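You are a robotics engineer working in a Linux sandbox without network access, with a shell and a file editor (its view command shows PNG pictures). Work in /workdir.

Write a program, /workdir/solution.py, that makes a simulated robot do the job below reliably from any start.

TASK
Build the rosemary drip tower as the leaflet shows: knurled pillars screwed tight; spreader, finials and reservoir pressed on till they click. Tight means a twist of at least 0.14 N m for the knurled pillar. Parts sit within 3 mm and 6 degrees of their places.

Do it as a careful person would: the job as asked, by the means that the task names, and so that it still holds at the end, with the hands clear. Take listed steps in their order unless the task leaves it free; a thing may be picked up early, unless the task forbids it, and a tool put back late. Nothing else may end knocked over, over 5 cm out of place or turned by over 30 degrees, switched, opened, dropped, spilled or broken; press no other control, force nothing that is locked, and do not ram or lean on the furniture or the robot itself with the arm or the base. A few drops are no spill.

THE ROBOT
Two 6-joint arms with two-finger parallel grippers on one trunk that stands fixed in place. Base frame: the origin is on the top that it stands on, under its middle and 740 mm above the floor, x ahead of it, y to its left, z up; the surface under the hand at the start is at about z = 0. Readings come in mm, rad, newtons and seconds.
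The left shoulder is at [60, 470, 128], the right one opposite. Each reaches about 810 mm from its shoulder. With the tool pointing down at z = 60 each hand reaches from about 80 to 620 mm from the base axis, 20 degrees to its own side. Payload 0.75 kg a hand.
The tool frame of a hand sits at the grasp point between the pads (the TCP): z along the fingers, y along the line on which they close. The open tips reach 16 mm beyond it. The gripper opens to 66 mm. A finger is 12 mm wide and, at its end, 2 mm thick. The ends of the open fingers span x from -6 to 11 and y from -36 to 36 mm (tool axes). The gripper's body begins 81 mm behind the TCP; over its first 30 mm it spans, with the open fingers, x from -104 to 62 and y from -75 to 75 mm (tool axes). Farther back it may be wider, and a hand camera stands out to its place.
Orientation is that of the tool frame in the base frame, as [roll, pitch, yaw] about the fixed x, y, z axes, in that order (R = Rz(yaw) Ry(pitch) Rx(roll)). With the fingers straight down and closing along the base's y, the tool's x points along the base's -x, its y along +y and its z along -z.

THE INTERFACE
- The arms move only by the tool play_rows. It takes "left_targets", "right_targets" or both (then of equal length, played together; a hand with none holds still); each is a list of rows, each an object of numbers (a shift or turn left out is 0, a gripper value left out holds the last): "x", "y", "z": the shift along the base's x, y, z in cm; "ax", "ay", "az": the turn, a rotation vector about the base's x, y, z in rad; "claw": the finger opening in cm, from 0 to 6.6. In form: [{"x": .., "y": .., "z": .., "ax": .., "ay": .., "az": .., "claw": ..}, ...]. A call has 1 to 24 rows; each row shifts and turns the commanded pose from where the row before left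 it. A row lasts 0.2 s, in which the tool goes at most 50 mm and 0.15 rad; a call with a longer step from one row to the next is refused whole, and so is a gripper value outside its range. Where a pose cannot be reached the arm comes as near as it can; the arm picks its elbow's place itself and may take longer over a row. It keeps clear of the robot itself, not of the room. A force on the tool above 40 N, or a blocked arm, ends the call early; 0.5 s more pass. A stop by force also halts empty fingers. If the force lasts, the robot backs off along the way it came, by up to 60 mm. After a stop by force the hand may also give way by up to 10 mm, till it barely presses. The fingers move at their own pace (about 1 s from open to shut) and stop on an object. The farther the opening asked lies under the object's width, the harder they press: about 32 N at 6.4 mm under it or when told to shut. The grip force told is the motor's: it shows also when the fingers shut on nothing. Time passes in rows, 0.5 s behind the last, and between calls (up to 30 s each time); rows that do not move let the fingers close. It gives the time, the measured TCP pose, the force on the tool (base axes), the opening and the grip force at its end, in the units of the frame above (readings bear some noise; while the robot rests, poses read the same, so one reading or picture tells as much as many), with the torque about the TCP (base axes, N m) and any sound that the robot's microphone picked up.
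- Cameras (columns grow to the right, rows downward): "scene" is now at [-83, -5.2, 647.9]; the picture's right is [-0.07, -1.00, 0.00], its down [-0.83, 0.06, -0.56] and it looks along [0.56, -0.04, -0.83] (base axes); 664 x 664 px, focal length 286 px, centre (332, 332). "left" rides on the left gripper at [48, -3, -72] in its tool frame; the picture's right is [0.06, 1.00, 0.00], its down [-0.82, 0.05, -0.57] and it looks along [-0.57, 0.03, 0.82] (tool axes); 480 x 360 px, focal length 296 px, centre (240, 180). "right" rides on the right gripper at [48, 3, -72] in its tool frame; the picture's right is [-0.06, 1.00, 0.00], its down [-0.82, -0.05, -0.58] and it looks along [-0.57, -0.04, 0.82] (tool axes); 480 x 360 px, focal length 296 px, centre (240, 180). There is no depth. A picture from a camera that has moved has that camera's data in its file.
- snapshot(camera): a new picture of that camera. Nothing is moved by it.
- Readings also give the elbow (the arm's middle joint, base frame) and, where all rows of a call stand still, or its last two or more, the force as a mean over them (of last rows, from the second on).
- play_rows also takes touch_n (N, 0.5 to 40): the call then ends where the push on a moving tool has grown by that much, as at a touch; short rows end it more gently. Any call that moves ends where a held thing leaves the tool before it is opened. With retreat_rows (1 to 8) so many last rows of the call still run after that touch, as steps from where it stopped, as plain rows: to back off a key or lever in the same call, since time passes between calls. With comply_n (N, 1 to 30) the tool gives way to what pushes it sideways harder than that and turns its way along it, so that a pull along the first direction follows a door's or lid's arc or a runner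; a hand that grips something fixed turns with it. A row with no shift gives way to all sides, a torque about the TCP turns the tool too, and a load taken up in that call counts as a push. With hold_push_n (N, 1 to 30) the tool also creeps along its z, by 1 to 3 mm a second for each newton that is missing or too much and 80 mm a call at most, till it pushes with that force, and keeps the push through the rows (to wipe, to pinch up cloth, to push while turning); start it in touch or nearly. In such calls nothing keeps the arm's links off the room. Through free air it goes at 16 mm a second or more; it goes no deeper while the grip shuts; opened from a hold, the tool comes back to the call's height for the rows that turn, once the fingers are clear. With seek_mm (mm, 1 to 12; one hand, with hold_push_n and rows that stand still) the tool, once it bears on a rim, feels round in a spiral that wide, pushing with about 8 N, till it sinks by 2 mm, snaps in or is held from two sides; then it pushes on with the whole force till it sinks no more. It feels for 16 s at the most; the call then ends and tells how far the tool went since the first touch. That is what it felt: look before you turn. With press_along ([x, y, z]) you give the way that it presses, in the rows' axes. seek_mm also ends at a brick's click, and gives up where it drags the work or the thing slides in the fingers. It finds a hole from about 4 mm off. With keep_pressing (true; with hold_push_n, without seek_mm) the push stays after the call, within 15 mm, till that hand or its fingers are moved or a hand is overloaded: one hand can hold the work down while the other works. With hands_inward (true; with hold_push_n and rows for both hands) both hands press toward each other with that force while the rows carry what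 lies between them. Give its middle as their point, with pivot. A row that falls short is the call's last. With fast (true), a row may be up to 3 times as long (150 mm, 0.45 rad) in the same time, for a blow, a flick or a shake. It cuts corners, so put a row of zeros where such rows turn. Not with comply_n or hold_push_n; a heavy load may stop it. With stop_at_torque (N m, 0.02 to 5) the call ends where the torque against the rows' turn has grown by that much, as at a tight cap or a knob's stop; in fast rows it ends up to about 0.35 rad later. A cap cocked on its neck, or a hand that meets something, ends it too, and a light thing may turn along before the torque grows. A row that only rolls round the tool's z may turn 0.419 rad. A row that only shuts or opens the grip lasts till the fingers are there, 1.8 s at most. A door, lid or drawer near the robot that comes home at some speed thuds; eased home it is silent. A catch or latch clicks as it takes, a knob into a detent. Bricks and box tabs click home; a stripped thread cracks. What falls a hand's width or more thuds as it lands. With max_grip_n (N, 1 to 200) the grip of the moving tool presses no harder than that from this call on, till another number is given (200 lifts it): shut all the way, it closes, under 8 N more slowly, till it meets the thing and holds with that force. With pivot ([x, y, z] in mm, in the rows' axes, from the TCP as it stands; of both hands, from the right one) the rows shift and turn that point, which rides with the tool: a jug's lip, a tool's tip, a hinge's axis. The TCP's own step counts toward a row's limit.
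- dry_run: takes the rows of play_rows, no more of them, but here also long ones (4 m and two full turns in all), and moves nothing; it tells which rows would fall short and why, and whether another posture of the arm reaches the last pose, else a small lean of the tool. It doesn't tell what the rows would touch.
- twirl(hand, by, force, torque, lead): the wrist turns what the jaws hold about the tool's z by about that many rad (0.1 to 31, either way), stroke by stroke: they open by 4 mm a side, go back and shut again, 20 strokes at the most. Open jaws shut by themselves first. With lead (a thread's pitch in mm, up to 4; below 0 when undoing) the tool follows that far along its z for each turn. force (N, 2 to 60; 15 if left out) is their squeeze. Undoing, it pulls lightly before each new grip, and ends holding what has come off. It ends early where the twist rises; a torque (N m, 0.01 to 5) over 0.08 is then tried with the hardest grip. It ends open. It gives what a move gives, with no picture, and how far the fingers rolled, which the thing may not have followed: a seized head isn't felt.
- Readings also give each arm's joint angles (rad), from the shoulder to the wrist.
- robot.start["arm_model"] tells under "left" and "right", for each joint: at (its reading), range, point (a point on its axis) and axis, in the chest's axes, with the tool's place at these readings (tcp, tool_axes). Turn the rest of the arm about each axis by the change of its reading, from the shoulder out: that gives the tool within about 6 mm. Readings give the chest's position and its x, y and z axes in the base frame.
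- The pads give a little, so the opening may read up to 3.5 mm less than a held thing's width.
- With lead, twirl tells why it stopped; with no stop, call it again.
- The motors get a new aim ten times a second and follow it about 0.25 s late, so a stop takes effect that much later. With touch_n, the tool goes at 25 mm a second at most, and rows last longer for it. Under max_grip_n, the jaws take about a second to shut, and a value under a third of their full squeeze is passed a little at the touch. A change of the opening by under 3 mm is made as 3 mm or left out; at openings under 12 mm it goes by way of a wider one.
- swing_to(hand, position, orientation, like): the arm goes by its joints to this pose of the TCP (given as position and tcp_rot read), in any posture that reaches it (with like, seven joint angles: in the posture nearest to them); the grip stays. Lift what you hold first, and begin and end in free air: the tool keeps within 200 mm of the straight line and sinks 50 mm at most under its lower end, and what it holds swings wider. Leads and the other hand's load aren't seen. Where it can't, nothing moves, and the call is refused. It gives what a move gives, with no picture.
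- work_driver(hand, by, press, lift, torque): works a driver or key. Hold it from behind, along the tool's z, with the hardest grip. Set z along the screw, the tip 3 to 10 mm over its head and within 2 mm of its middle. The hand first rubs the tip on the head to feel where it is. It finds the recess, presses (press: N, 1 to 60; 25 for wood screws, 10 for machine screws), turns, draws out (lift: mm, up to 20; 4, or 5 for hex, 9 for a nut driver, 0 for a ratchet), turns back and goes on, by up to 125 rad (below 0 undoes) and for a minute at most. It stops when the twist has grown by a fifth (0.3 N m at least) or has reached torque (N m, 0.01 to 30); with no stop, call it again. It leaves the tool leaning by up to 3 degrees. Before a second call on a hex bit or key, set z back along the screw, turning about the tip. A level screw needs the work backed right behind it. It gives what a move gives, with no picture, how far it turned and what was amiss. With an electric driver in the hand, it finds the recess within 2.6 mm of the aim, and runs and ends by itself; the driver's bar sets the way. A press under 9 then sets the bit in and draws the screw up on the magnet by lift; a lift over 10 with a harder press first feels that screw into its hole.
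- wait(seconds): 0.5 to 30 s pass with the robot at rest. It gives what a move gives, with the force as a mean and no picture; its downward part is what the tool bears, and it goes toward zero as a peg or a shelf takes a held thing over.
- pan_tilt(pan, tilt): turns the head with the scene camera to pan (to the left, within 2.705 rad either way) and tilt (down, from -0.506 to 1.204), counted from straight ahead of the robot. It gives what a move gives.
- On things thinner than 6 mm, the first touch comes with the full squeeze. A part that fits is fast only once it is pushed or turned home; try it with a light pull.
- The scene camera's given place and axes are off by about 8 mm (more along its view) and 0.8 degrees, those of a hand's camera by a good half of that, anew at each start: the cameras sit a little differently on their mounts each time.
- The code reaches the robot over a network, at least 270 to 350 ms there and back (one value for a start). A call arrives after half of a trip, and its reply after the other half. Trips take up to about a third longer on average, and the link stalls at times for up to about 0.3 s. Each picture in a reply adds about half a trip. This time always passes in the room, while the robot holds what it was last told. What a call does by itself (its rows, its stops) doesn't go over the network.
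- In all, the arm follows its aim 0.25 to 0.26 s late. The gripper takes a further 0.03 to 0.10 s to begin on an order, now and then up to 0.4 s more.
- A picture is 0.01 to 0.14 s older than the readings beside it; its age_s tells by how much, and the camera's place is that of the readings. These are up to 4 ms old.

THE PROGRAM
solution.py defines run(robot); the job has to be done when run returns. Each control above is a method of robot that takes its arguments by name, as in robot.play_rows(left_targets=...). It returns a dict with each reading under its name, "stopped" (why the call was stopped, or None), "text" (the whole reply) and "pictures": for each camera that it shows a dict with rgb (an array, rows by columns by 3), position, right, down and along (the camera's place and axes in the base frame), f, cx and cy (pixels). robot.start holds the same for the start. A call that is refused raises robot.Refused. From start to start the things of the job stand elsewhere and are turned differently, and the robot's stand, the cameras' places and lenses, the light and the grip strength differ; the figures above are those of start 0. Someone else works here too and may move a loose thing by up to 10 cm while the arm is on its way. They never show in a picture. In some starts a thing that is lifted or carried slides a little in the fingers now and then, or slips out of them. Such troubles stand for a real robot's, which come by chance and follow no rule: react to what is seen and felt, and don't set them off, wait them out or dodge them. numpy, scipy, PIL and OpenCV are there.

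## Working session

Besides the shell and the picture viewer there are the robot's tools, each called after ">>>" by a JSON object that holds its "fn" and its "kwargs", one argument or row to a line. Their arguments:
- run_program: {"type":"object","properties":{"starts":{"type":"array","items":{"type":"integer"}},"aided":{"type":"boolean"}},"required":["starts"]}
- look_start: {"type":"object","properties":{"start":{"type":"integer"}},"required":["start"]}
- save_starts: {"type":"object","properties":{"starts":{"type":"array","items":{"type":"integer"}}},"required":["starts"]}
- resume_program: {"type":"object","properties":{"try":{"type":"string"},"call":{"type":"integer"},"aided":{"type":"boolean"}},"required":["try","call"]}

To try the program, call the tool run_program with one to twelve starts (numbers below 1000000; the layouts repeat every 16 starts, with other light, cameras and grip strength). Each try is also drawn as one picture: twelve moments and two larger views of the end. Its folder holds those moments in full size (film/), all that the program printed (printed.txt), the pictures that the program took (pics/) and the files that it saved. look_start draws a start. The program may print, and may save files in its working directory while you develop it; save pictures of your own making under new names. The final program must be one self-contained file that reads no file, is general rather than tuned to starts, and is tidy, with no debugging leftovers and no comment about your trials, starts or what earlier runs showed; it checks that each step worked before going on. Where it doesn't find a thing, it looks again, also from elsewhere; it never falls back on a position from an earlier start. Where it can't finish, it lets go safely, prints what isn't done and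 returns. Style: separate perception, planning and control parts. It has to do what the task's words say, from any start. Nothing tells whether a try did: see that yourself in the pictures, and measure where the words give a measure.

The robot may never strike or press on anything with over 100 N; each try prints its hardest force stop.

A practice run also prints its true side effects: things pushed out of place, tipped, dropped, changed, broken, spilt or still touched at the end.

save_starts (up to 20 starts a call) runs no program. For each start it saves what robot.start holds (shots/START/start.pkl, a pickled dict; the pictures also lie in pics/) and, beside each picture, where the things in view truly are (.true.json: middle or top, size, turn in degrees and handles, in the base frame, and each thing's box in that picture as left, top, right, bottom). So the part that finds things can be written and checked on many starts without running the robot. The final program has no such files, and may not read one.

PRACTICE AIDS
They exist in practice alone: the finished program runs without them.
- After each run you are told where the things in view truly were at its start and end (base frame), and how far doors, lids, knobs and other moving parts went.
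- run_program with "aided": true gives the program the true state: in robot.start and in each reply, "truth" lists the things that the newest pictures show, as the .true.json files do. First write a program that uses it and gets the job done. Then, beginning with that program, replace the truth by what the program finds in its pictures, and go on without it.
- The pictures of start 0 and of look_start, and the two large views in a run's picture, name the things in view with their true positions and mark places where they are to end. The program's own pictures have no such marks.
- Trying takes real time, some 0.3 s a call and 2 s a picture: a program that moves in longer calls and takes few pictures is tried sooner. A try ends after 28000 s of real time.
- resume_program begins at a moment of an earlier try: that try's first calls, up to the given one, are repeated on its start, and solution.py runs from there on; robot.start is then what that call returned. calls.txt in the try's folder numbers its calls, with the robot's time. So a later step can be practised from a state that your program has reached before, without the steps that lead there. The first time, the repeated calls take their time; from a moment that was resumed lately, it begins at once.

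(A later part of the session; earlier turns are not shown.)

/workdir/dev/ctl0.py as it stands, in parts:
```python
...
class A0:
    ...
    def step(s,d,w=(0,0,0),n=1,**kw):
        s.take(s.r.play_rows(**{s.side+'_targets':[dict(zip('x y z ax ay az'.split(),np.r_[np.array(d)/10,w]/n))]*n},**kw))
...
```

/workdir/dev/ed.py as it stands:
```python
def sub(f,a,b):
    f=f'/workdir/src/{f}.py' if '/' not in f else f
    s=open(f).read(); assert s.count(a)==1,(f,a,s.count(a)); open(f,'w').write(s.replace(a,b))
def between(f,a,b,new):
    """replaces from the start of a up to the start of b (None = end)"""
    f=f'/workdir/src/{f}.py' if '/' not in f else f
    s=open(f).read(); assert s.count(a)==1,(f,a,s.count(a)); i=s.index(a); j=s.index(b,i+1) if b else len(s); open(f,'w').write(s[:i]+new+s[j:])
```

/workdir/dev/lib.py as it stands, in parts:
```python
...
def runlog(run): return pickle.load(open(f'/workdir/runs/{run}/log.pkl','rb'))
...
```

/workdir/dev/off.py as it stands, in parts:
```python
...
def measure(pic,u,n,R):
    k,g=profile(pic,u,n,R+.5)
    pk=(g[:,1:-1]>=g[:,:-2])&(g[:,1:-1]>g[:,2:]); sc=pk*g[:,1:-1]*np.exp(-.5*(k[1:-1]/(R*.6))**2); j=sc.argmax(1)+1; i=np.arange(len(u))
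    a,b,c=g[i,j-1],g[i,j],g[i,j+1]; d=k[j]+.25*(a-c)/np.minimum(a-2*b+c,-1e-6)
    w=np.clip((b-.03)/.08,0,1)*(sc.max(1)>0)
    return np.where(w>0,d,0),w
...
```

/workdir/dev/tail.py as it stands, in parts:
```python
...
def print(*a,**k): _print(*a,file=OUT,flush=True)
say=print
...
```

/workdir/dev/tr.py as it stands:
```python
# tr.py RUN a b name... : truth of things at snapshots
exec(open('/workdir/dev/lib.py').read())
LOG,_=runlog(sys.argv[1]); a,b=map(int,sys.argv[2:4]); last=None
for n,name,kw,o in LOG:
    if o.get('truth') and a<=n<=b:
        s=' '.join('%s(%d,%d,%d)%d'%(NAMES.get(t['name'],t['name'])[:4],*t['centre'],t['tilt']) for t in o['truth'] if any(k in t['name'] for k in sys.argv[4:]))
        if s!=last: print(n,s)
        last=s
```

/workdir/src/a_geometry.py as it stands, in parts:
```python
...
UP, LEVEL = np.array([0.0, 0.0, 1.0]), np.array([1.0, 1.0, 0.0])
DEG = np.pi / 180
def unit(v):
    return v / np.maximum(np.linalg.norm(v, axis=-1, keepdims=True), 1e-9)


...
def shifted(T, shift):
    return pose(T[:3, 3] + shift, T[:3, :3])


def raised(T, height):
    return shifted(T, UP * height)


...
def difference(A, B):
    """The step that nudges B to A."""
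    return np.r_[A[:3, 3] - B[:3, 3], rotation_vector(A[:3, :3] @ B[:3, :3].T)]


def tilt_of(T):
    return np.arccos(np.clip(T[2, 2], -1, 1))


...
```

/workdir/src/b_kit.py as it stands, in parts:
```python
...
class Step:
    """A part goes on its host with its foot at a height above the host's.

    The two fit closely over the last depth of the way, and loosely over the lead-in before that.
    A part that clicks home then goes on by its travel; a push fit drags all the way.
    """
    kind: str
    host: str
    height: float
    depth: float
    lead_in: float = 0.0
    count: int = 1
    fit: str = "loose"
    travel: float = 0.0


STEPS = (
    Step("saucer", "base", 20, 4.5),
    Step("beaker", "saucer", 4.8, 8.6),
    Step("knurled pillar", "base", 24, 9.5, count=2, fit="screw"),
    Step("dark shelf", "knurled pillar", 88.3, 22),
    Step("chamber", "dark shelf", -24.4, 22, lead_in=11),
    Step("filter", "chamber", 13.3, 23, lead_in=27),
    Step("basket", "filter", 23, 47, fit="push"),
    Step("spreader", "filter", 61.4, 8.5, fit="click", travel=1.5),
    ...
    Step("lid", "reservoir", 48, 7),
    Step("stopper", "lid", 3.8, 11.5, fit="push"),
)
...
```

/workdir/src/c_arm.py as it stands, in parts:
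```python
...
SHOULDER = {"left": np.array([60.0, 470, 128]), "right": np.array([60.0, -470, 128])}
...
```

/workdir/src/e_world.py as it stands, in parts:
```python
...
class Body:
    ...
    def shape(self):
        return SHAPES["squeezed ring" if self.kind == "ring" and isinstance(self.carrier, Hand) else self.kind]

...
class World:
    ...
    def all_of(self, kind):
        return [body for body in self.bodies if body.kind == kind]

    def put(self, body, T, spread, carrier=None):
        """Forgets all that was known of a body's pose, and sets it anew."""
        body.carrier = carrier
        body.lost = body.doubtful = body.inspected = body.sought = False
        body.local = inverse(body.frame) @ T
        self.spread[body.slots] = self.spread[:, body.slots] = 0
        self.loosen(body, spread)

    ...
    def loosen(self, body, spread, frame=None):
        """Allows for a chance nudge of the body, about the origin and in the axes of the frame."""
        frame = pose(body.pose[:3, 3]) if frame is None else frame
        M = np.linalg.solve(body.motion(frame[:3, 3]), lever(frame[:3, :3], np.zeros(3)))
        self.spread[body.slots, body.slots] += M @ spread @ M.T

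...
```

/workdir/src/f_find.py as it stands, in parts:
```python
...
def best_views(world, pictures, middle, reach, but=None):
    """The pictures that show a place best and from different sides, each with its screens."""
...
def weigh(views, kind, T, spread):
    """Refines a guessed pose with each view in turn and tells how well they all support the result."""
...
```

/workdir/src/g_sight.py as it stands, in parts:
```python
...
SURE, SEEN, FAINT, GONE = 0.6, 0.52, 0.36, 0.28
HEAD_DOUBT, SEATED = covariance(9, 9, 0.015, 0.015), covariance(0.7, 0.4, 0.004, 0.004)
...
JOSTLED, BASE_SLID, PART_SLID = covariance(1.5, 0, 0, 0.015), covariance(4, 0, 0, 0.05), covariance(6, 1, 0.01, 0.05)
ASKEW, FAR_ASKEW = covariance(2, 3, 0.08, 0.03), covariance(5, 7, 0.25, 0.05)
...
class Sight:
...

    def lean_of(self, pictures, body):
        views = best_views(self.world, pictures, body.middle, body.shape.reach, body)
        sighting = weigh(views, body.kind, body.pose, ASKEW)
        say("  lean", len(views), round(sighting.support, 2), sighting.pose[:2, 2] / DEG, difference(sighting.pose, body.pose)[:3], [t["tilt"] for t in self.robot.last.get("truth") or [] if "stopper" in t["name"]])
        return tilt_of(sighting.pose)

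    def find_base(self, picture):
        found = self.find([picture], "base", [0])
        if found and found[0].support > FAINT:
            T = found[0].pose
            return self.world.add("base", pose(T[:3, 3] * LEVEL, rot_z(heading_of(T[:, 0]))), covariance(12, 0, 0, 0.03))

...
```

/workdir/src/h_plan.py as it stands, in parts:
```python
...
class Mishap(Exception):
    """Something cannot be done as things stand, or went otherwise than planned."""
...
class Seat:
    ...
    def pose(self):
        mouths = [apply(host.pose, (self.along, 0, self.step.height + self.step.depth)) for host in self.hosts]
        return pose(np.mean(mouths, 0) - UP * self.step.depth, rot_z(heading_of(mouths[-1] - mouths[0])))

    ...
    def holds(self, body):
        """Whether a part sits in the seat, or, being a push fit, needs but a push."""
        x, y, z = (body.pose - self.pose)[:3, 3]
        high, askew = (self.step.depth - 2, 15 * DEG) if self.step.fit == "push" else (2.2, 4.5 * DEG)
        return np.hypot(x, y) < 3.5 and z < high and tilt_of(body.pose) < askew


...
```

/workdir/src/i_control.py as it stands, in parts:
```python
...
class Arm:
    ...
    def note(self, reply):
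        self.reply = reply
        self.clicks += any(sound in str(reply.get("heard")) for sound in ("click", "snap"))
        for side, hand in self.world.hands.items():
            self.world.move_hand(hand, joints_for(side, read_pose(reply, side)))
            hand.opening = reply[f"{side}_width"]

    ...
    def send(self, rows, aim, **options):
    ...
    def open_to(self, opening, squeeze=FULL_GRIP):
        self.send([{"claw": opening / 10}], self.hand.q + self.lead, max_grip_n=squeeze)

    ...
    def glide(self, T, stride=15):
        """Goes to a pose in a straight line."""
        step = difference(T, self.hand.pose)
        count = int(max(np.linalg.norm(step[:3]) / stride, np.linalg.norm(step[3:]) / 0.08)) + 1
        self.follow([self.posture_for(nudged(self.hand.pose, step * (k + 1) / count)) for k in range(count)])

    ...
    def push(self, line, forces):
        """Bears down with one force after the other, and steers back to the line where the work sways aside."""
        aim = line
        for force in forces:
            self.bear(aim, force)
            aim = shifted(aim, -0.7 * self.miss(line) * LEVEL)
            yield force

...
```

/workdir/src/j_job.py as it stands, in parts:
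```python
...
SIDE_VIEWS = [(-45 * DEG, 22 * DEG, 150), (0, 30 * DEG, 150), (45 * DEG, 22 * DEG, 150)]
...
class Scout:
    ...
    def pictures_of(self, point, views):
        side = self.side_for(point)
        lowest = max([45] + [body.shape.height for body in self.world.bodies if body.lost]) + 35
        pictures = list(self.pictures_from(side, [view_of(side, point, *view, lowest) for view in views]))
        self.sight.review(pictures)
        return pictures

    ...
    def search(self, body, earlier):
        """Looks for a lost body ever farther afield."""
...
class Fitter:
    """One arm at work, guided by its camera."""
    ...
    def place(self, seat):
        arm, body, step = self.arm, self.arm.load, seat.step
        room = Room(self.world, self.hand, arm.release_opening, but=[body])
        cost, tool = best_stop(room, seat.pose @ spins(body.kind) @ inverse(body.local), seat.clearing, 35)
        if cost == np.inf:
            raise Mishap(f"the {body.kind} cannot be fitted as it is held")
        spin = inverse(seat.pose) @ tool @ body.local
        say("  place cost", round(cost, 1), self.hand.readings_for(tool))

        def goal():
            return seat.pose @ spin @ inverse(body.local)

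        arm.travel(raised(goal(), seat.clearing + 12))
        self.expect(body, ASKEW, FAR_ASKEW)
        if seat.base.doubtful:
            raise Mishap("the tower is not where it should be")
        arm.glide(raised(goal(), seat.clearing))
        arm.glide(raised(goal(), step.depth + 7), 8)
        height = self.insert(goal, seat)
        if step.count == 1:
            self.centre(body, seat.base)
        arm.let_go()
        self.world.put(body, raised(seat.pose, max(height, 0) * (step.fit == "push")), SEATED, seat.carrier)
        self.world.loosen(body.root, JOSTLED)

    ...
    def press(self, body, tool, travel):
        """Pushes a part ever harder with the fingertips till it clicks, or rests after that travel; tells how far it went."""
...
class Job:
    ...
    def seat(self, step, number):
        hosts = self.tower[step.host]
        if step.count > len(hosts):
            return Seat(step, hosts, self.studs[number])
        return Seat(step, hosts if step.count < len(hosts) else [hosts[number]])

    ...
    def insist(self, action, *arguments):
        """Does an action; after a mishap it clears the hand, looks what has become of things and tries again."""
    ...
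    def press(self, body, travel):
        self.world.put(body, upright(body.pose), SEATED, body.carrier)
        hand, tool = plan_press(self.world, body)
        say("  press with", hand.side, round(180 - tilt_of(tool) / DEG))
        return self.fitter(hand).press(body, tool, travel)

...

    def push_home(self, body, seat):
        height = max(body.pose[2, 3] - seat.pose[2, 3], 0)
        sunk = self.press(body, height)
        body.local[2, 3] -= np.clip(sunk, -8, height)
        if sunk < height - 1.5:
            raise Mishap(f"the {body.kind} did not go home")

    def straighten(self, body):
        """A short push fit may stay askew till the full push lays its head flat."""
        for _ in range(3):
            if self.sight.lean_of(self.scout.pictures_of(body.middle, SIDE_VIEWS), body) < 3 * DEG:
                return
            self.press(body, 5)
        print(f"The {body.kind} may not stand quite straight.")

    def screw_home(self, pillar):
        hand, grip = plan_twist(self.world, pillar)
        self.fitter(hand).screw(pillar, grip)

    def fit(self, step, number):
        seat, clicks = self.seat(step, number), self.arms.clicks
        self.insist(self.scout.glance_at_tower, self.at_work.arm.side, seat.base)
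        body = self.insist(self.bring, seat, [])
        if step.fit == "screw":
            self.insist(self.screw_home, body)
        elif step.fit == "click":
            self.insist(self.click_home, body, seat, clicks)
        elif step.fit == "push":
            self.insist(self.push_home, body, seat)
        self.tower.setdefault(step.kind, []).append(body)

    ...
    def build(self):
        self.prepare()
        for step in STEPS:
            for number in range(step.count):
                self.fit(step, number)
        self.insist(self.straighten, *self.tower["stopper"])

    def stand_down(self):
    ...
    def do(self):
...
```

```bash
cd /workdir && cat > dev/g7.py <<'EOF'
exec(open('/workdir/dev/lib.py').read())
import re
np.set_printoptions(precision=1)
rows={}
for run in sys.argv[1:]:
    LOG,LOOKS=runlog(run)
    base=[b for b in LOOKS[-1]['bodies'] if b[0]=='base'][0][1][:3,3]
    for l in open(f'/workdir/runs/{run}/out.txt'):
        if l.startswith('=='): kind=l[3:].split(' call')[0][:-2]
        if l.startswith('  press with'): side,sl=l.split()[2:4]
        if l.startswith('   press '):
            f=int(l.split()[1]); m=np.array(re.search(r'\[(.*?)\]',l).group(1).split(),float)
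            r=unit((base-SHOULDER[side])[:2]); rows.setdefault(kind,{}).setdefault(f,[]).append([m[:2]@r,m[:2]@[-r[1],r[0]],float(sl)])
for k,d in rows.items(): print(k,'slant %.0f'%np.mean(d[6],0)[2],' | '.join('%d: r%.1f±%.1f t±%.1f'%(f,np.mean(v,0)[0],np.std(v,0)[0],np.sqrt(np.mean(np.square(v),0))[1]) for f,v in d.items() if len(v)>3))
EOF
python3 dev/g7.py 026_start{28,29,30,31,32,34} 024_start{1,3,5,6} 027_start{33,35,36,37,38,39}
```

```text
basket slant 2 6: r-0.2±0.7 t±0.2 | 9: r-0.3±0.7 t±0.2 | 12: r-0.6±0.8 t±0.2 | 15: r-1.1±1.1 t±0.2 | 18: r-0.7±0.5 t±0.3 | 21: r-0.7±0.5 t±0.4
spreader slant 2 6: r-0.6±0.7 t±0.3 | 9: r-0.7±0.7 t±0.3 | 12: r-0.4±0.5 t±0.3 | 15: r-0.3±0.4 t±0.4 | 18: r-0.1±0.3 t±0.3
finial slant 3 6: r-1.3±0.7 t±0.5 | 9: r-0.9±0.5 t±0.5 | 12: r-0.5±0.4 t±0.5 | 15: r-0.3±0.5 t±0.6 | 18: r-0.1±0.4 t±0.6 | 21: r0.2±0.3 t±0.7
reservoir slant 12 6: r-1.2±0.7 t±0.5 | 9: r-1.3±0.7 t±0.7 | 12: r-1.1±0.7 t±0.7 | 15: r-0.7±0.4 t±0.8
stopper slant 17 6: r-1.6±0.8 t±0.9 | 9: r-1.8±0.6 t±0.8 | 12: r-1.7±0.5 t±0.9 | 15: r-1.5±0.6 t±0.6 | 18: r-1.2±0.6 t±0.8 | 21: r-1.4±0.7 t±0.7 | 24: r-1.6±0.4 t±0.6 | 27: r-1.3±0.6 t±0.6
```

```bash
cd /workdir/dev && PYTHONPATH=. python3 - <<'EOF'
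from ed import *
sub('i_control','''        """Bears down with one force after the other, and steers back to the line where the work sways aside."""
        aim = line
''','''        """Bears down with one force after the other. The work sways toward the shoulder, so it steers against that."""
        aim = shifted(line, 1.6 * unit((line[:3, 3] - SHOULDER[self.side]) * LEVEL))
''')
sub('b_kit','''    A part that clicks home then goes on by its travel; a push fit drags all the way.
''','''    A part that clicks home then goes on by its travel; a sleeve or a plug drags all the way.
''')
sub('b_kit','''    travel: float = 0.0
''','''    travel: float = 0.0

    @property
    def drags(self):
        return self.fit in ("sleeve", "plug")
''')
sub('b_kit','''47, fit="push")''','''47, fit="sleeve")''')
sub('b_kit','''11.5, fit="push")''','''11.5, fit="plug")''')
sub('j_job','''        elif step.fit == "push":
            self.insist(self.push_home, body, seat)
''','''        elif step.fit == "sleeve":
            self.insist(self.slide_home, body, seat)
        elif step.fit == "plug":
            self.insist(self.plug_home, body, seat)
''')
sub('j_job','def push_home(','def slide_home(')
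sub('j_job','''        self.insist(self.straighten, *self.tower["stopper"])
''','')
between('j_job','    def straighten(','    def screw_home(','''    def plug_home(self, body, seat):
        """A plug may stay askew till the full push lays its head flat."""
        self.press(body, max(body.pose[2, 3] - seat.pose[2, 3], 0) + 4)
        self.world.put(body, seat.pose, SEATED, seat.carrier)
        sighting = self.sight.measure(self.scout.pictures_of(body.middle, SIDE_VIEWS), body)
        if sighting.support < GONE or tilt_of(sighting.pose) > 3.5 * DEG or sighting.pose[2, 3] > seat.pose[2, 3] + 1.2:
            body.local[2, 3] += max(sighting.pose[2, 3] - body.pose[2, 3], 0)
            raise Mishap(f"the {body.kind} does not sit flat")

''')
between('g_sight','    def lean_of(','    def find_base(','''    def measure(self, pictures, body):
        """The body's pose as these pictures alone have it."""
        views = best_views(self.world, pictures, body.middle, body.shape.reach, body)
        sighting = body
        for _ in range(3):
            sighting = weigh(views, body.kind, sighting.pose, ASKEW)
            say("  lean", len(views), round(sighting.support, 2), sighting.pose[:2, 2] / DEG, difference(sighting.pose, body.pose)[:3], [t["tilt"] for t in self.robot.last.get("truth") or [] if "stopper" in t["name"]])
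        return sighting

''')
for f in ('j_job','h_plan'):
    s=open(f'/workdir/src/{f}.py').read().replace('(step.fit == "push")','step.drags').replace('step.fit == "push"','step.drags'); open(f'/workdir/src/{f}.py','w').write(s)
EOF
cd ..; grep -n '"push"\|push fit' src/*.py; sed -n '/^class Replay/,$p' dev/lib.py
```

```text
src/h_plan.py:276:        """Whether a part sits in the seat, or, being a push fit, needs but a push."""
class Replay:
    def __init__(s,run,n): s.run,s.n=run,n
    def snapshot(s,camera): return {'pictures':{camera:shot_of(s.run,s.n)}}
def sight_at(run,n):
    Un.robot=Replay(run,n); return thaw(f'{run}/looks/{n}')
```

```bash
cd /workdir && cat > dev/x2.py <<'EOF'
def experiment(job):
    for a in job.arms.values(): a.note(job.robot.start); a.lead*=0
    seat=job.seat(STEPS[-1],0); body=job.world.all_of('stopper')[0]; job.world.put(body,seat.pose,SEATED,seat.carrier); job.world.loosen(seat.base,JOSTLED)
    for views in (SIDE_VIEWS,[(-50*DEG,35*DEG,120),(0,40*DEG,120),(50*DEG,35*DEG,120)]):
        job.sight.measure(job.scout.pictures_of(body.middle,views),body)
    job.insist(job.plug_home,body,seat)
    job.sight.measure(job.scout.pictures_of(body.middle,views),body)
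EOF
ls runs/027_start38/ck*.pkl | tail -20 | xargs -n1 basename | paste -sd' '; KEEP=0 EXP=dev/x2.py ./mk 027_start38/ck1118
```

```text
ck1033.pkl ck106.pkl ck1089.pkl ck1118.pkl ck142.pkl ck259.pkl ck360.pkl ck435.pkl ck493.pkl ck539.pkl ck630.pkl ck691.pkl ck73.pkl ck735.pkl ck780.pkl ck824.pkl ck884.pkl ck942.pkl ck982.pkl
```

>>> {"fn": "resume_program", "kwargs": {
  "try": "027_start38",
  "call": 1189,
  "aided": true
}}

```text
start 38: the program ran to its end; ended at 1807 s after 52 calls; force stops 0; side effects: none; picture: runs/028_start38/film.png
truly, at the start (base frame, mm): tower base middle [280.0, 2.0, 17.0], turned -88.0 degrees; drip saucer middle [238.0, -232.0, 7.0], turned 62.0 degrees; beaker middle [349.0, -198.0, 26.0], turned 66.0 degrees; plain pillar middle [420.0, 155.0, 58.0], turned -90.0 degrees; plain pillar middle [345.0, 155.0, 58.0], turned -90.0 degrees; dark shelf middle [392.0, 11.0, 16.0], turned -90.0 degrees; pale shelf middle [468.0, 11.0, 16.0], turned -90.0 degrees; herb chamber middle [241.0, -148.0, 31.0], turned -6.0 degrees; stem filter middle [87.0, -176.0, 35.0], turned -163.0 degrees; rosemary basket middle [512.0, 312.0, 19.0], turned 50.0 degrees; drip nozzle middle [444.0, -230.0, 46.0], turned -92.0 degrees; sealing ring middle [364.0, 360.0, 4.0], turned -117.0 degrees; reservoir lid middle [363.0, -381.0, 8.0], turned 168.0 degrees; vent stopper middle [441.0, -290.0, 41.0], turned -92.0 degrees; knurled pillar middle [420.0, 295.0, 63.0], turned -90.0 degrees; finial middle [481.0, 181.0, 11.0], turned -141.0 degrees
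truly, at the end (base frame, mm): tower base middle [279.0, 2.0, 17.0], turned -88.0 degrees; drip saucer middle [279.0, 3.0, 27.0], turned 75.0 degrees; beaker middle [280.0, 3.0, 51.0], turned 81.0 degrees; plain pillar middle [277.0, 70.0, 166.0], turned -105.0 degrees; plain pillar middle [281.0, -66.0, 166.0], turned -104.0 degrees; dark shelf middle [279.0, 1.0, 112.0], turned -88.0 degrees; pale shelf middle [279.0, 1.0, 202.0], turned -88.0 degrees; herb chamber middle [279.0, 1.0, 115.0], turned 25.0 degrees; rosemary basket middle [279.0, 0.0, 139.0], turned 20.0 degrees; drip nozzle middle [279.0, 1.0, 212.0], turned -63.0 degrees; reservoir lid middle [279.0, 2.0, 280.0], turned -119.0 degrees; vent stopper middle [279.0, 2.0, 288.0], turned -63.0 degrees; knurled pillar middle [281.0, -66.0, 75.0], turned -134.0 degrees; finial middle [281.0, -66.0, 217.0], turned 143.0 degrees; knurled pillar middle [277.0, 70.0, 75.0], turned -123.0 degrees; finial middle [277.0, 70.0, 217.0], turned 122.0 degrees
cpu 4 calls 1170   lean 3 0.78 [0.  1.1] [ 0.2 -0.7 -0.6] [0]
```

```bash
cd /workdir; grep "lean\|press 6\|press 33\|Try" runs/028_start38/out.txt | tr -s ' '
```

```text
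 lean 3 0.75 [-1.5 5.1] [ 0.8 -2. -0.6] [7]
 lean 3 0.75 [-1.6 5.7] [ 0.8 -2.3 -0.7] [7]
 lean 3 0.76 [-1.9 5.6] [ 0.9 -2.2 -0.7] [7]
 lean 3 0.74 [-2.3 5.2] [ 1. -1.9 -0.5] [7]
 lean 3 0.74 [-3. 6.2] [ 1.2 -2.2 -0.5] [7]
 lean 3 0.74 [-3.5 6.4] [ 1.3 -2.2 -0.5] [7]
 press 6 [-1.6 1.2 0.1] [0.0, 1.6, 7.7] 4.5
 press 33 [-1.4 1.2 -1.4] [-9.9, 25.6, 19.3] 4.5
 lean 3 0.79 [ 0.9 -0. ] [ 0.2 0.7 -0.7] [0]
 lean 3 0.8 [ 0.5 -0.2] [ 0.4 0.8 -0.8] [0]
 lean 3 0.78 [ 0.8 -0. ] [ 0.3 0.8 -0.8] [0]
 lean 3 0.78 [1.1 0.1] [ 0.2 -0.5 -0.7] [0]
 lean 3 0.78 [1.4 0.6] [ 0. -0.6 -0.6] [0]
 lean 3 0.78 [0. 1.1] [ 0.2 -0.7 -0.6] [0]
```

```bash
cd /workdir && cd dev && PYTHONPATH=. python3 - <<'EOF'
from ed import *
sub('g_sight','''        for _ in range(3):
            sighting = weigh''','''        for _ in range(2):
            sighting = weigh''')
EOF
cd ..; cat > dev/x3.py <<'EOF'
# recovery test: lets go of every third part once, early in its carry
def experiment(job):
    import zlib
    k0=int(os.path.basename(os.getcwd()).split('start')[1]); order=[(s.kind,n) for s in STEPS for n in range(s.count)]
    todo={o for i,o in enumerate(order) if (i+k0)%DROP_EVERY==0}; _place=Fitter.place
    def place(s,seat):
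        key=(seat.step.kind,len(job.tower.get(seat.step.kind,[])))
        if key in todo:
            todo.discard(key); a=s.arm; print('Trying DROP',key)
            a.glide(raised(a.hand.pose,25)); v=unit((seat.pose-a.hand.pose)[:3,3]*LEVEL)*.6
            w=a.release_opening/10
            try: a.send([dict(x=v[0],y=v[1],z=.3,claw=w)]*3,a.hand.q)
            except Mishap: pass
            a.lead*=0; a.open_to(0); raise Mishap('left')
        return _place(s,seat)
    Fitter.place=place; job.do()
DROP_EVERY=3
EOF
KEEP=0 EXP=dev/x3.py ./mk
```

```text
(no output)
```

>>> {"fn": "run_program", "kwargs": {
  "starts": [40,41,42,43,44,45],
  "aided": true
}}

```text
start 40: the program ran to its end; ended at 2107 s after 1474 calls; force stops 1, the hardest at 40 N; side effects: none; picture: runs/029_start40/film.png
truly, at the start (base frame, mm): tower base middle [240.0, -60.0, 17.0], turned -90.0 degrees; drip saucer middle [531.0, -388.0, 7.0], turned -171.0 degrees; beaker middle [34.0, -333.0, 26.0], turned 22.0 degrees; plain pillar middle [370.0, 105.0, 58.0], turned -90.0 degrees; plain pillar middle [295.0, 105.0, 58.0], turned -90.0 degrees; dark shelf middle [354.0, -60.0, 16.0], turned -90.0 degrees; pale shelf middle [430.0, -60.0, 16.0], turned -90.0 degrees; herb chamber middle [258.0, -397.0, 31.0], turned -70.0 degrees; stem filter middle [205.0, -318.0, 35.0], turned 171.0 degrees; rosemary basket middle [455.0, 280.0, 19.0], turned -123.0 degrees; drip nozzle middle [424.0, -328.0, 46.0], turned -88.0 degrees; sealing ring middle [132.0, 110.0, 4.0], turned -75.0 degrees; reservoir lid middle [223.0, -224.0, 8.0], turned 114.0 degrees; vent stopper middle [426.0, -388.0, 41.0], turned -88.0 degrees; knurled pillar middle [370.0, 245.0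, 63.0], turned -90.0 degrees; finial middle [462.0, 189.0, 11.0], turned -15.0 degrees
truly, at the end (base frame, mm): tower base middle [239.0, -59.0, 17.0], turned -90.0 degrees; drip saucer middle [239.0, -58.0, 27.0], turned -51.0 degrees; beaker middle [239.0, -59.0, 51.0], turned -20.0 degrees; plain pillar middle [239.0, -126.0, 166.0], turned -121.0 degrees; plain pillar middle [239.0, 9.0, 166.0], turned -105.0 degrees; dark shelf middle [239.0, -58.0, 112.0], turned -90.0 degrees; pale shelf middle [239.0, -58.0, 202.0], turned -90.0 degrees; herb chamber middle [238.0, -57.0, 115.0], turned -25.0 degrees; stem filter middle [237.0, -57.0, 132.0], turned -173.0 degrees; rosemary basket middle [237.0, -57.0, 139.0], turned 156.0 degrees; drip nozzle middle [238.0, -58.0, 212.0], turned -74.0 degrees; reservoir lid middle [237.0, -58.0, 280.0], turned 156.0 degrees; vent stopper middle [237.0, -58.0, 288.0], turned -30.0 degrees; knurled pillar middle [239.0, -127.0, 75.0], turned -104.0 degrees; finial middle [239.0, -126.0, 217.0], turned -14.0 degrees; knurled pillar middle [239.0, 9.0, 75.0], turned -133.0 degrees
cpu 81 calls 1474 The tower is built.

start 41: the program ran to its end; ended at 2587 s after 1705 calls; force stops 1, the hardest at 40 N; side effects: none; picture: runs/029_start41/film.png
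truly, at the start (base frame, mm): tower base middle [292.0, 5.0, 17.0], turned -87.0 degrees; drip saucer middle [190.0, -256.0, 7.0], turned 131.0 degrees; beaker middle [109.0, -41.0, 26.0], turned 123.0 degrees; plain pillar middle [418.0, 160.0, 58.0], turned -89.0 degrees; plain pillar middle [344.0, 158.0, 58.0], turned -89.0 degrees; dark shelf middle [404.0, -10.0, 16.0], turned -90.0 degrees; pale shelf middle [480.0, -10.0, 16.0], turned -90.0 degrees; herb chamber middle [513.0, -264.0, 31.0], turned -89.0 degrees; stem filter middle [598.0, -269.0, 35.0], turned -26.0 degrees; rosemary basket middle [247.0, 197.0, 27.0], turned 17.0 degrees; drip nozzle middle [446.0, -259.0, 46.0], turned -93.0 degrees; sealing ring middle [105.0, 199.0, 4.0], turned 34.0 degrees; reservoir lid middle [332.0, -298.0, 8.0], turned -43.0 degrees; vent stopper middle [443.0, -319.0, 41.0], turned -93.0 degrees; knurled pillar middle [416.0, 300.0, 63.0], turned -89.0 degrees; finial middle [487.0, 152.0, 11.0], turned 117.0 degrees
truly, at the end (base frame, mm): tower base middle [291.0, 6.0, 17.0], turned -87.0 degrees; drip saucer middle [290.0, 6.0, 27.0], turned 131.0 degrees; beaker middle [290.0, 7.0, 51.0], turned 125.0 degrees; plain pillar middle [287.0, 74.0, 166.0], turned -125.0 degrees; plain pillar middle [294.0, -62.0, 166.0], turned -77.0 degrees; dark shelf middle [290.0, 5.0, 112.0], turned 93.0 degrees; pale shelf middle [290.0, 6.0, 202.0], turned -87.0 degrees; herb chamber middle [291.0, 5.0, 115.0], turned -112.0 degrees; rosemary basket middle [291.0, 5.0, 139.0], turned -30.0 degrees; drip nozzle middle [290.0, 6.0, 212.0], turned -63.0 degrees; sealing ring middle [290.0, 6.0, 220.0], turned 34.0 degrees; reservoir lid middle [289.0, 6.0, 280.0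], turned 17.0 degrees; vent stopper middle [289.0, 6.0, 288.0], turned -17.0 degrees; knurled pillar middle [294.0, -62.0, 75.0], turned -114.0 degrees; finial middle [287.0, 74.0, 217.0], turned 42.0 degrees; knurled pillar middle [287.0, 74.0, 75.0], turned -133.0 degrees
cpu 120 calls 1705 The tower is built.

start 42: the program ran to its end; ended at 1153 s after 678 calls; force stops 0; side effects: none; picture: runs/029_start42/film.png
truly, at the start (base frame, mm): tower base middle [227.0, -2.0, 17.0], turned -68.0 degrees; drip saucer middle [90.0, -139.0, 7.0], turned 176.0 degrees; beaker middle [298.0, -195.0, 26.0], turned -170.0 degrees; plain pillar middle [420.0, 155.0, 58.0], turned -90.0 degrees; plain pillar middle [345.0, 155.0, 58.0], turned -90.0 degrees; dark shelf middle [384.0, 20.0, 16.0], turned -88.0 degrees; pale shelf middle [460.0, 23.0, 16.0], turned -88.0 degrees; herb chamber middle [291.0, -476.0, 31.0], turned 141.0 degrees; stem filter middle [193.0, -326.0, 35.0], turned 163.0 degrees; rosemary basket middle [159.0, 204.0, 19.0], turned -39.0 degrees; drip nozzle middle [406.0, -254.0, 46.0], turned -84.0 degrees; sealing ring middle [513.0, 287.0, 4.0], turned 41.0 degrees; reservoir lid middle [551.0, -433.0, 8.0], turned 17.0 degrees; vent stopper middle [411.0, -314.0, 41.0], turned -84.0 degrees; knurled pillar middle [420.0, 295.0, 63.0], turned -90.0 degrees; finial middle [279.0, 265.0, 19.0], turned 8.0 degrees
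truly, at the end (base frame, mm): tower base middle [228.0, -3.0, 17.0], turned -68.0 degrees; drip saucer middle [227.0, -2.0, 27.0], turned 145.0 degrees; beaker middle [226.0, -1.0, 51.0], turned -140.0 degrees; plain pillar middle [420.0, 156.0, 58.0], turned -90.0 degrees; plain pillar middle [345.0, 156.0, 58.0], turned -90.0 degrees; dark shelf middle [227.0, -2.0, 112.0], turned -68.0 degrees; pale shelf middle [460.0, 23.0, 16.0], turned -88.0 degrees; herb chamber middle [227.0, -1.0, 115.0], turned -114.0 degrees; stem filter middle [157.0, -370.0, 10.0], turned 139.0 degrees; rosemary basket middle [159.0, 204.0, 19.0], turned -39.0 degrees; drip nozzle middle [406.0, -254.0, 46.0], turned -84.0 degrees; sealing ring middle [513.0, 287.0, 4.0], turned 41.0 degrees; reservoir lid middle [551.0, -433.0, 8.0], turned 17.0 degrees; vent stopper middle [411.0, -314.0, 41.0], turned -84.0 degrees; knurled pillar middle [253.0, -66.0, 75.0], turned -144.0 degrees; finial middle [279.0, 265.0, 19.0], turned 8.0 degrees
cpu 74 calls 678 Giving up: no filter can be reached. Not fitted: filter, basket, spreader, plain pillar, pale shelf, finial, n

start 43: the program ran to its end; ended at 2069 s after 1261 calls; force stops 0; side effects: none; picture: runs/029_start43/film.png
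truly, at the start (base frame, mm): tower base middle [201.0, -7.0, 17.0], turned 6.0 degrees; drip saucer middle [247.0, -205.0, 7.0], turned -35.0 degrees; beaker middle [218.0, -348.0, 26.0], turned 118.0 degrees; plain pillar middle [420.0, 155.0, 58.0], turned -90.0 degrees; plain pillar middle [345.0, 155.0, 58.0], turned -90.0 degrees; dark shelf middle [374.0, 1.0, 16.0], turned -97.0 degrees; pale shelf middle [450.0, -8.0, 16.0], turned -97.0 degrees; herb chamber middle [542.0, -299.0, 31.0], turned 37.0 degrees; stem filter middle [117.0, -146.0, 35.0], turned -105.0 degrees; rosemary basket middle [499.0, 341.0, 19.0], turned -156.0 degrees; drip nozzle middle [445.0, -254.0, 46.0], turned -85.0 degrees; sealing ring middle [119.0, 160.0, 4.0], turned -36.0 degrees; reservoir lid middle [329.0, -394.0, 8.0], turned -178.0 degrees; vent stopper middle [450.0, -314.0, 41.0], turned -85.0 degrees; knurled pillar middle [420.0, 295.0, 63.0], turned -90.0 degrees; finial middle [212.0, 358.0, 11.0], turned 75.0 degrees
truly, at the end (base frame, mm): tower base middle [201.0, -8.0, 17.0], turned 6.0 degrees; beaker middle [200.0, -9.0, 51.0], turned 164.0 degrees; plain pillar middle [420.0, 155.0, 58.0], turned -90.0 degrees; plain pillar middle [345.0, 155.0, 58.0], turned -90.0 degrees; dark shelf middle [201.0, -9.0, 112.0], turned 6.0 degrees; pale shelf middle [450.0, -8.0, 16.0], turned -97.0 degrees; herb chamber middle [506.0, -202.0, 29.0], turned 58.0 degrees; stem filter middle [117.0, -146.0, 35.0], turned -105.0 degrees; rosemary basket middle [499.0, 341.0, 19.0], turned -156.0 degrees; drip nozzle middle [444.0, -254.0, 46.0], turned -85.0 degrees; sealing ring middle [119.0, 160.0, 4.0], turned -36.0 degrees; reservoir lid middle [329.0, -394.0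, 8.0], turned -178.0 degrees; vent stopper middle [450.0, -314.0, 41.0], turned -85.0 degrees; knurled pillar middle [133.0, -15.0, 75.0], turned -134.0 degrees; finial middle [212.0, 358.0, 11.0], turned 75.0 degrees; knurled pillar middle [268.0, -1.0, 75.0], turned -151.0 degrees
cpu 171 calls 1261 Giving up: no chamber can be found. Not fitted: chamber, filter, basket, spreader, plain pillar, pale shelf, f

start 44: the program ran to its end; ended at 2036 s after 1343 calls; force stops 0; side effects: none; picture: runs/029_start44/film.png
truly, at the start (base frame, mm): tower base middle [211.0, -20.0, 17.0], turned 167.0 degrees; drip saucer middle [325.0, -292.0, 7.0], turned 38.0 degrees; beaker middle [157.0, -166.0, 26.0], turned 124.0 degrees; plain pillar middle [420.0, 105.0, 58.0], turned -90.0 degrees; plain pillar middle [345.0, 105.0, 58.0], turned -90.0 degrees; dark shelf middle [371.0, -51.0, 16.0], turned -91.0 degrees; pale shelf middle [447.0, -52.0, 16.0], turned -91.0 degrees; herb chamber middle [366.0, -396.0, 31.0], turned -122.0 degrees; stem filter middle [170.0, -247.0, 35.0], turned -12.0 degrees; rosemary basket middle [140.0, 240.0, 19.0], turned 66.0 degrees; drip nozzle middle [455.0, -315.0, 46.0], turned -90.0 degrees; sealing ring middle [183.0, 323.0, 4.0], turned 90.0 degrees; reservoir lid middle [639.0, -341.0, 8.0], turned 40.0 degrees; vent stopper middle [455.0, -375.0, 41.0], turned -90.0 degrees; knurled pillar middle [420.0, 245.0, 63.0], turned -90.0 degrees; finial middle [420.0, 59.0, 11.0], turned 0.0 degrees
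truly, at the end (base frame, mm): tower base middle [211.0, -20.0, 17.0], turned 167.0 degrees; drip saucer middle [210.0, -19.0, 27.0], turned 84.0 degrees; beaker middle [210.0, -20.0, 51.0], turned 138.0 degrees; plain pillar middle [145.0, -4.0, 166.0], turned -150.0 degrees; plain pillar middle [277.0, -35.0, 166.0], turned -74.0 degrees; dark shelf middle [210.0, -19.0, 112.0], turned -13.0 degrees; pale shelf middle [212.0, -19.0, 202.0], turned 167.0 degrees; herb chamber middle [210.0, -20.0, 115.0], turned 27.0 degrees; stem filter middle [211.0, -20.0, 132.0], turned -12.0 degrees; rosemary basket middle [211.0, -21.0, 139.0], turned 15.0 degrees; drip nozzle middle [211.0, -19.0, 212.0], turned -44.0 degrees; reservoir lid middle [211.0, -19.0, 280.0], turned 77.0 degrees; vent stopper middle [210.0, -19.0, 288.0], turned -61.0 degrees; knurled pillar middle [277.0, -35.0, 75.0], turned -117.0 degrees; knurled pillar middle [145.0, -4.0, 75.0], turned -119.0 degrees; finial middle [145.0, -4.0, 217.0], turned 124.0 degrees
cpu 77 calls 1343 The tower is built.

start 45: the program ran to its end; ended at 2087 s after 1421 calls; force stops 1, the hardest at 40 N; side effects: none; picture: runs/029_start45/film.png
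truly, at the start (base frame, mm): tower base middle [287.0, -105.0, 17.0], turned -91.0 degrees; drip saucer middle [146.0, -173.0, 7.0], turned -177.0 degrees; beaker middle [297.0, -549.0, 26.0], turned -91.0 degrees; plain pillar middle [428.0, 47.0, 58.0], turned -92.0 degrees; plain pillar middle [353.0, 49.0, 58.0], turned -92.0 degrees; dark shelf middle [404.0, -110.0, 16.0], turned -90.0 degrees; pale shelf middle [480.0, -110.0, 16.0], turned -90.0 degrees; herb chamber middle [258.0, -278.0, 31.0], turned -173.0 degrees; stem filter middle [375.0, -272.0, 35.0], turned -165.0 degrees; rosemary basket middle [534.0, 269.0, 19.0], turned 29.0 degrees; drip nozzle middle [467.0, -406.0, 46.0], turned -90.0 degrees; sealing ring middle [137.0, 203.0, 4.0], turned 80.0 degrees; reservoir lid middle [216.0, -383.0, 8.0], turned 77.0 degrees; vent stopper middle [467.0, -466.0, 41.0], turned -90.0 degrees; knurled pillar middle [432.0, 187.0, 63.0], turned -92.0 degrees; finial middle [196.0, 123.0, 11.0], turned 165.0 degrees
truly, at the end (base frame, mm): tower base middle [286.0, -107.0, 17.0], turned -91.0 degrees; drip saucer middle [286.0, -106.0, 27.0], turned 137.0 degrees; beaker middle [286.0, -106.0, 51.0], turned -16.0 degrees; plain pillar middle [287.0, -39.0, 166.0], turned -106.0 degrees; plain pillar middle [285.0, -175.0, 166.0], turned -129.0 degrees; dark shelf middle [285.0, -107.0, 112.0], turned -91.0 degrees; pale shelf middle [285.0, -107.0, 202.0], turned -91.0 degrees; herb chamber middle [284.0, -106.0, 115.0], turned -112.0 degrees; rosemary basket middle [284.0, -105.0, 139.0], turned -31.0 degrees; drip nozzle middle [285.0, -107.0, 212.0], turned -44.0 degrees; sealing ring middle [284.0, -107.0, 220.0], turned 73.0 degrees; reservoir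 lid middle [284.0, -107.0, 280.0], turned -14.0 degrees; vent stopper middle [284.0, -107.0, 288.0], turned 75.0 degrees; knurled pillar middle [285.0, -175.0, 75.0], turned -162.0 degrees; finial middle [285.0, -175.0, 217.0], turned 135.0 degrees; knurled pillar middle [287.0, -39.0, 75.0], turned -149.0 degrees
cpu 86 calls 1421 The tower is built.
```

```bash
cd /workdir; python3 dev/sum.py 029_start{40,41,42,43,44,45} | grep -v pre: | sed -E 's/[a-z ]{4}@[0-9]+ t1( s(19|20)\/5| p[0-9]+)?; //g; s/END.*(stop)/\1/; s/.The tower is built..,?//g; s/"DROP [^"]*"/D/g; s/the [a-z ]* is not where it should be/NW/g'; awk '/^== filter/,0' runs/029_start42/out.txt | cut -c1-150 | tr -s ' ' | sed -n 7,14p;  awk '/^== chamber/,0' runs/029_start43/out.txt | cut -c1-130 | tr -s ' ' | grep -v "A view" | sed -n 7,34p; python3 dev/tr.py 029_start43 400 1261 "herb chamber" | paste -sd' ' | cut -c1-900; python3 dev/tr.py 029_start42 540 678 "stem filter" | paste -sd' ' | cut -c1-400
```

```text
## 029_start40
  sauc@60 t1 ['NW.']; beak@134 t2; knur@195 t1 s19/5 ["Trying DROP ('knurled pillar', 0)", 'left.']; cham@481 t2 ["Trying DROP ('chamber', 0)", 'left.']; spre@698 t1 p15 ["Trying DROP ('spreader', 0)", 'left.', 'the spreader had to be moved first.']; pale@907 t1 ["Trying DROP ('pale shelf', 0)", 'left.', 'stopped in row 6 (right hand): the held thing left the tool;']; nozz@1157 t1 ["Trying DROP ('nozzle', 0)", 'left.']; lid @1329 t1 ["Trying DROP ('lid', 0)", 'left.']; stop@1394 t1 p24 [ 'stop[-2  1]', ]
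## 029_start41
  beak@106 t1 ["Trying DROP ('beaker', 0)", 'left.']; dark@360 t1 ["Trying DROP ('dark shelf', 0)", 'left.', 'stopped in row 6 (right hand): the held thing left the tool;']; cham@483 t1 ['NW.', 'The chamber is nowhere to be seen.', 'no chamber can be found.']; bask@808 t1 p30 ["Trying DROP ('basket', 0)", 'left.']; plai@1051 t1 ["Trying DROP ('plain pillar', 1)", 'left.']; pale@1123 t1 thud ['stopped in row 6 (right hand): the held thing left the tool;']; fini@1264 t1 R p18 ["Trying DROP ('finial', 1)", 'left.']; ring@1401 t2 ['the fingers did not shut on the ring.']; rese@1483 t1 p12 ["Trying DROP ('reservoir', 0)", 'left.']; stop@1624 t1 p33 [ 'stop[-2  0]', ]
## 029_start42
  sauc@60 t1 ["Trying DROP ('saucer', 0)", 'left.']; beak@135 t1 ['NW.']; knur@306 t1 s19/5 ["Trying DROP ('knurled pillar', 1)", 'left.']; cham@472 t5; filt@578 t0 ["Trying DROP ('filter', 0)", 'left.', 'no filter can be reached.', 'no filter can be reached.', 'no filter can be reached.', 'no filter can be reached.', 'no filter can be reached.', 'no filter can be reached.', 'no filter can be reached.', 'Giving up: no filter can be reached. Not fitted: filter, bas', 'END base[0 0] sauc[-1  1] beak[-2  2] shel[-1  1] cham[-1  2]', 'Giving up: no filter can be reached. Not fitted: filter, bas']
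## 029_start43
  knur@181 t1 s19/5 ["Trying DROP ('knurled pillar', 0)", 'left.']; cham@470 t0 thud ["Trying DROP ('chamber', 0)", 'left.', 'stopped in row 8 (right hand): the held thing left the tool;', 'The chamber is nowhere to be seen.', 'no chamber can be found.', 'The chamber is nowhere to be seen.', 'no chamber can be found.', 'The chamber is nowhere to be seen.', 'no chamber can be found.', 'The chamber is nowhere to be seen.', 'no chamber can be found.', 'The chamber is nowhere to be seen.', 'no chamber can be found.', 'The chamber is nowhere to be seen.', 'no chamber can be found.', 'Giving up: no chamber can be found. Not fitted: chamber, fil', 'END base[0 0] beak[-1 -1] shel[ 0 -1]', 'Giving up: no chamber can be found. Not fitted: chamber, fil']
## 029_start44
  beak@100 t1 ["Trying DROP ('beaker', 0)", 'left.']; dark@358 t1 ["Trying DROP ('dark shelf', 0)", 'left.']; bask@541 t1 p9 ["Trying DROP ('basket', 0)", 'left.']; plai@766 t1 ["Trying DROP ('plain pillar', 1)", 'left.']; fini@936 t1 p18 ["Trying DROP ('finial', 1)", 'left.']; rese@1126 t1 p18 ["Trying DROP ('reservoir', 0)", 'left.']; stop@1262 t1 p33 [ 'stop[-1  1]', ]
## 029_start45
  sauc@66 t1 ["Trying DROP ('saucer', 0)", 'left.']; knur@273 t1 s19/5 ["Trying DROP ('knurled pillar', 1)", 'left.']; filt@507 t1 ["Trying DROP ('filter', 0)", 'left.']; plai@751 t1 ["Trying DROP ('plain pillar', 0)", 'left.']; pale@876 t2; fini@935 t1 p6 ["Trying DROP ('finial', 0)", 'left.']; ring@1133 t1 ["Trying DROP ('ring', 0)", 'left.']; stop@1310 t1 p21 ["Trying DROP ('stopper', 0)", 'left.',  'stop[-2  0]', ]
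 look 592 0.73/0.86 err [-1.3 -0.6 0.8] tilt 1/1 z 33.0 
Trying DROP ('filter', 0)
Trying again: left.
 inspect filter [ 154.1 -370.4 9.7] [ 153.5 -371.7 11.2] 100 0.79 [ 153.9 -371.4 9.9] 100 0.79
Trying again: no filter can be reached.
 inspect filter [ 153.8 -371.5 9.8] [ 153.5 -371.8 11.4] 100 0.78 [ 154.3 -371. 8.9] 101 0.77
Trying again: no filter can be reached.
 inspect filter [ 153.9 -371.4 9.9] [ 153.9 -371.5 10. ] 100 0.80 [ 154. -371.4 9.8] 100 0.80
 look 486 0.67/0.79 err [2.1 0.7 0. ] tilt 0/0 z 32.0 
Trying DROP ('chamber', 0)
Trying again: left.
 inspect chamber [ 543.7 -299.8 30.5] [ 543.5 -299.6 30.7] 0 0.76 [ 543.5 -299.5 30.7] 0 0.76
chamber right 12 cost 2.9 True
 look 509 0.73/1.00 err [ 2.5 -0.1 0.1] tilt 0/0 z 0.0 noz73
 look 511 0.66/1.00 err [ 2.5 -0. 0.1] tilt 0/0 z 0.0 
 width 50.6 52.2 [0.5 0.5 1. ] 32.1
 look 518 0.67/0.80 err [2. 0.6 0. ] tilt 1/1 z 33.0 
 place cost 2.5 [ 1.3 0.4 1.4 -0.2 1.3 1.1]
 ! 519 [('stopped', 'stopped in row 8 (right hand): the held thing left the tool; the commanded pose is now the measured one'), 
Trying again: stopped in row 8 (right hand): the held thing left the tool; the commanded pose is now the measured one.
 inspect chamber [ 511.2 -202.9 27.2] [ 497.6 -199.2 27. ] 0 0.00 [ 496. -200. 50.6] 0 0.00
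 inspect chamber [ 366. -685.4 18.2] [ 358.2 -682.9 28.9] 0 0.00 [ 352. -680. 50.6] 0 0.00
 inspect chamber [ 515.8 -198.1 44.2] [ 500.5 -195.1 24. ] 0 0.32 [ 496. -200. 50.6] 0 0.00
 inspect chamber [ 509.9 -190.8 30.5] [ 497.4 -197.9 28.1] 0 0.00 [ 496. -200. 50.6] 0 0.00
The chamber is nowhere to be seen.
Trying again: no chamber can be found.
 inspect chamber [ 510.5 -203.8 28.5] [ 497.5 -199.1 26.9] 0 0.00 [ 496. -200. 50.6] 0 0.00
 inspect chamber [ 515.9 -194.7 44.9] [ 500.1 -194.5 24.2] 0 0.30 [ 496. -200. 50.6] 0 0.00
 inspect chamber [ 513.1 -200.9 27.3] [ 498. -199. 27.3] 0 0.00 [ 496. -200. 50.6] 0 0.00
The chamber is nowhere to be seen.
Trying again: no chamber can be found.
 inspect chamber [ 515. -202.5 23.7] [ 504. -200. 33.2] 0 0.00 [ 496. -200. 50.6] 0 0.00
 inspect chamber [ 516.3 -197.2 44.3] [ 498.6 -197.9 29.7] 0 0.00 [ 496. -200. 50.6] 0 0.00
The chamber is nowhere to be seen.
Trying again: no chamber can be found.
 inspect chamber [ 510.8 -201.9 27.3] [ 509.1 -201.3 25.4] 93 0.32 [ 496. -200. 50.6] 0 0.00
401 cham(542,-299,31)0 486 cham(541,-299,63)0 496 cham(539,-299,31)0 518 cham(541,-300,64)1 526 cham(506,-202,29)36
554 filt(193,-326,35)0 592 filt(192,-329,68)1 602 filt(157,-370,10)100
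```

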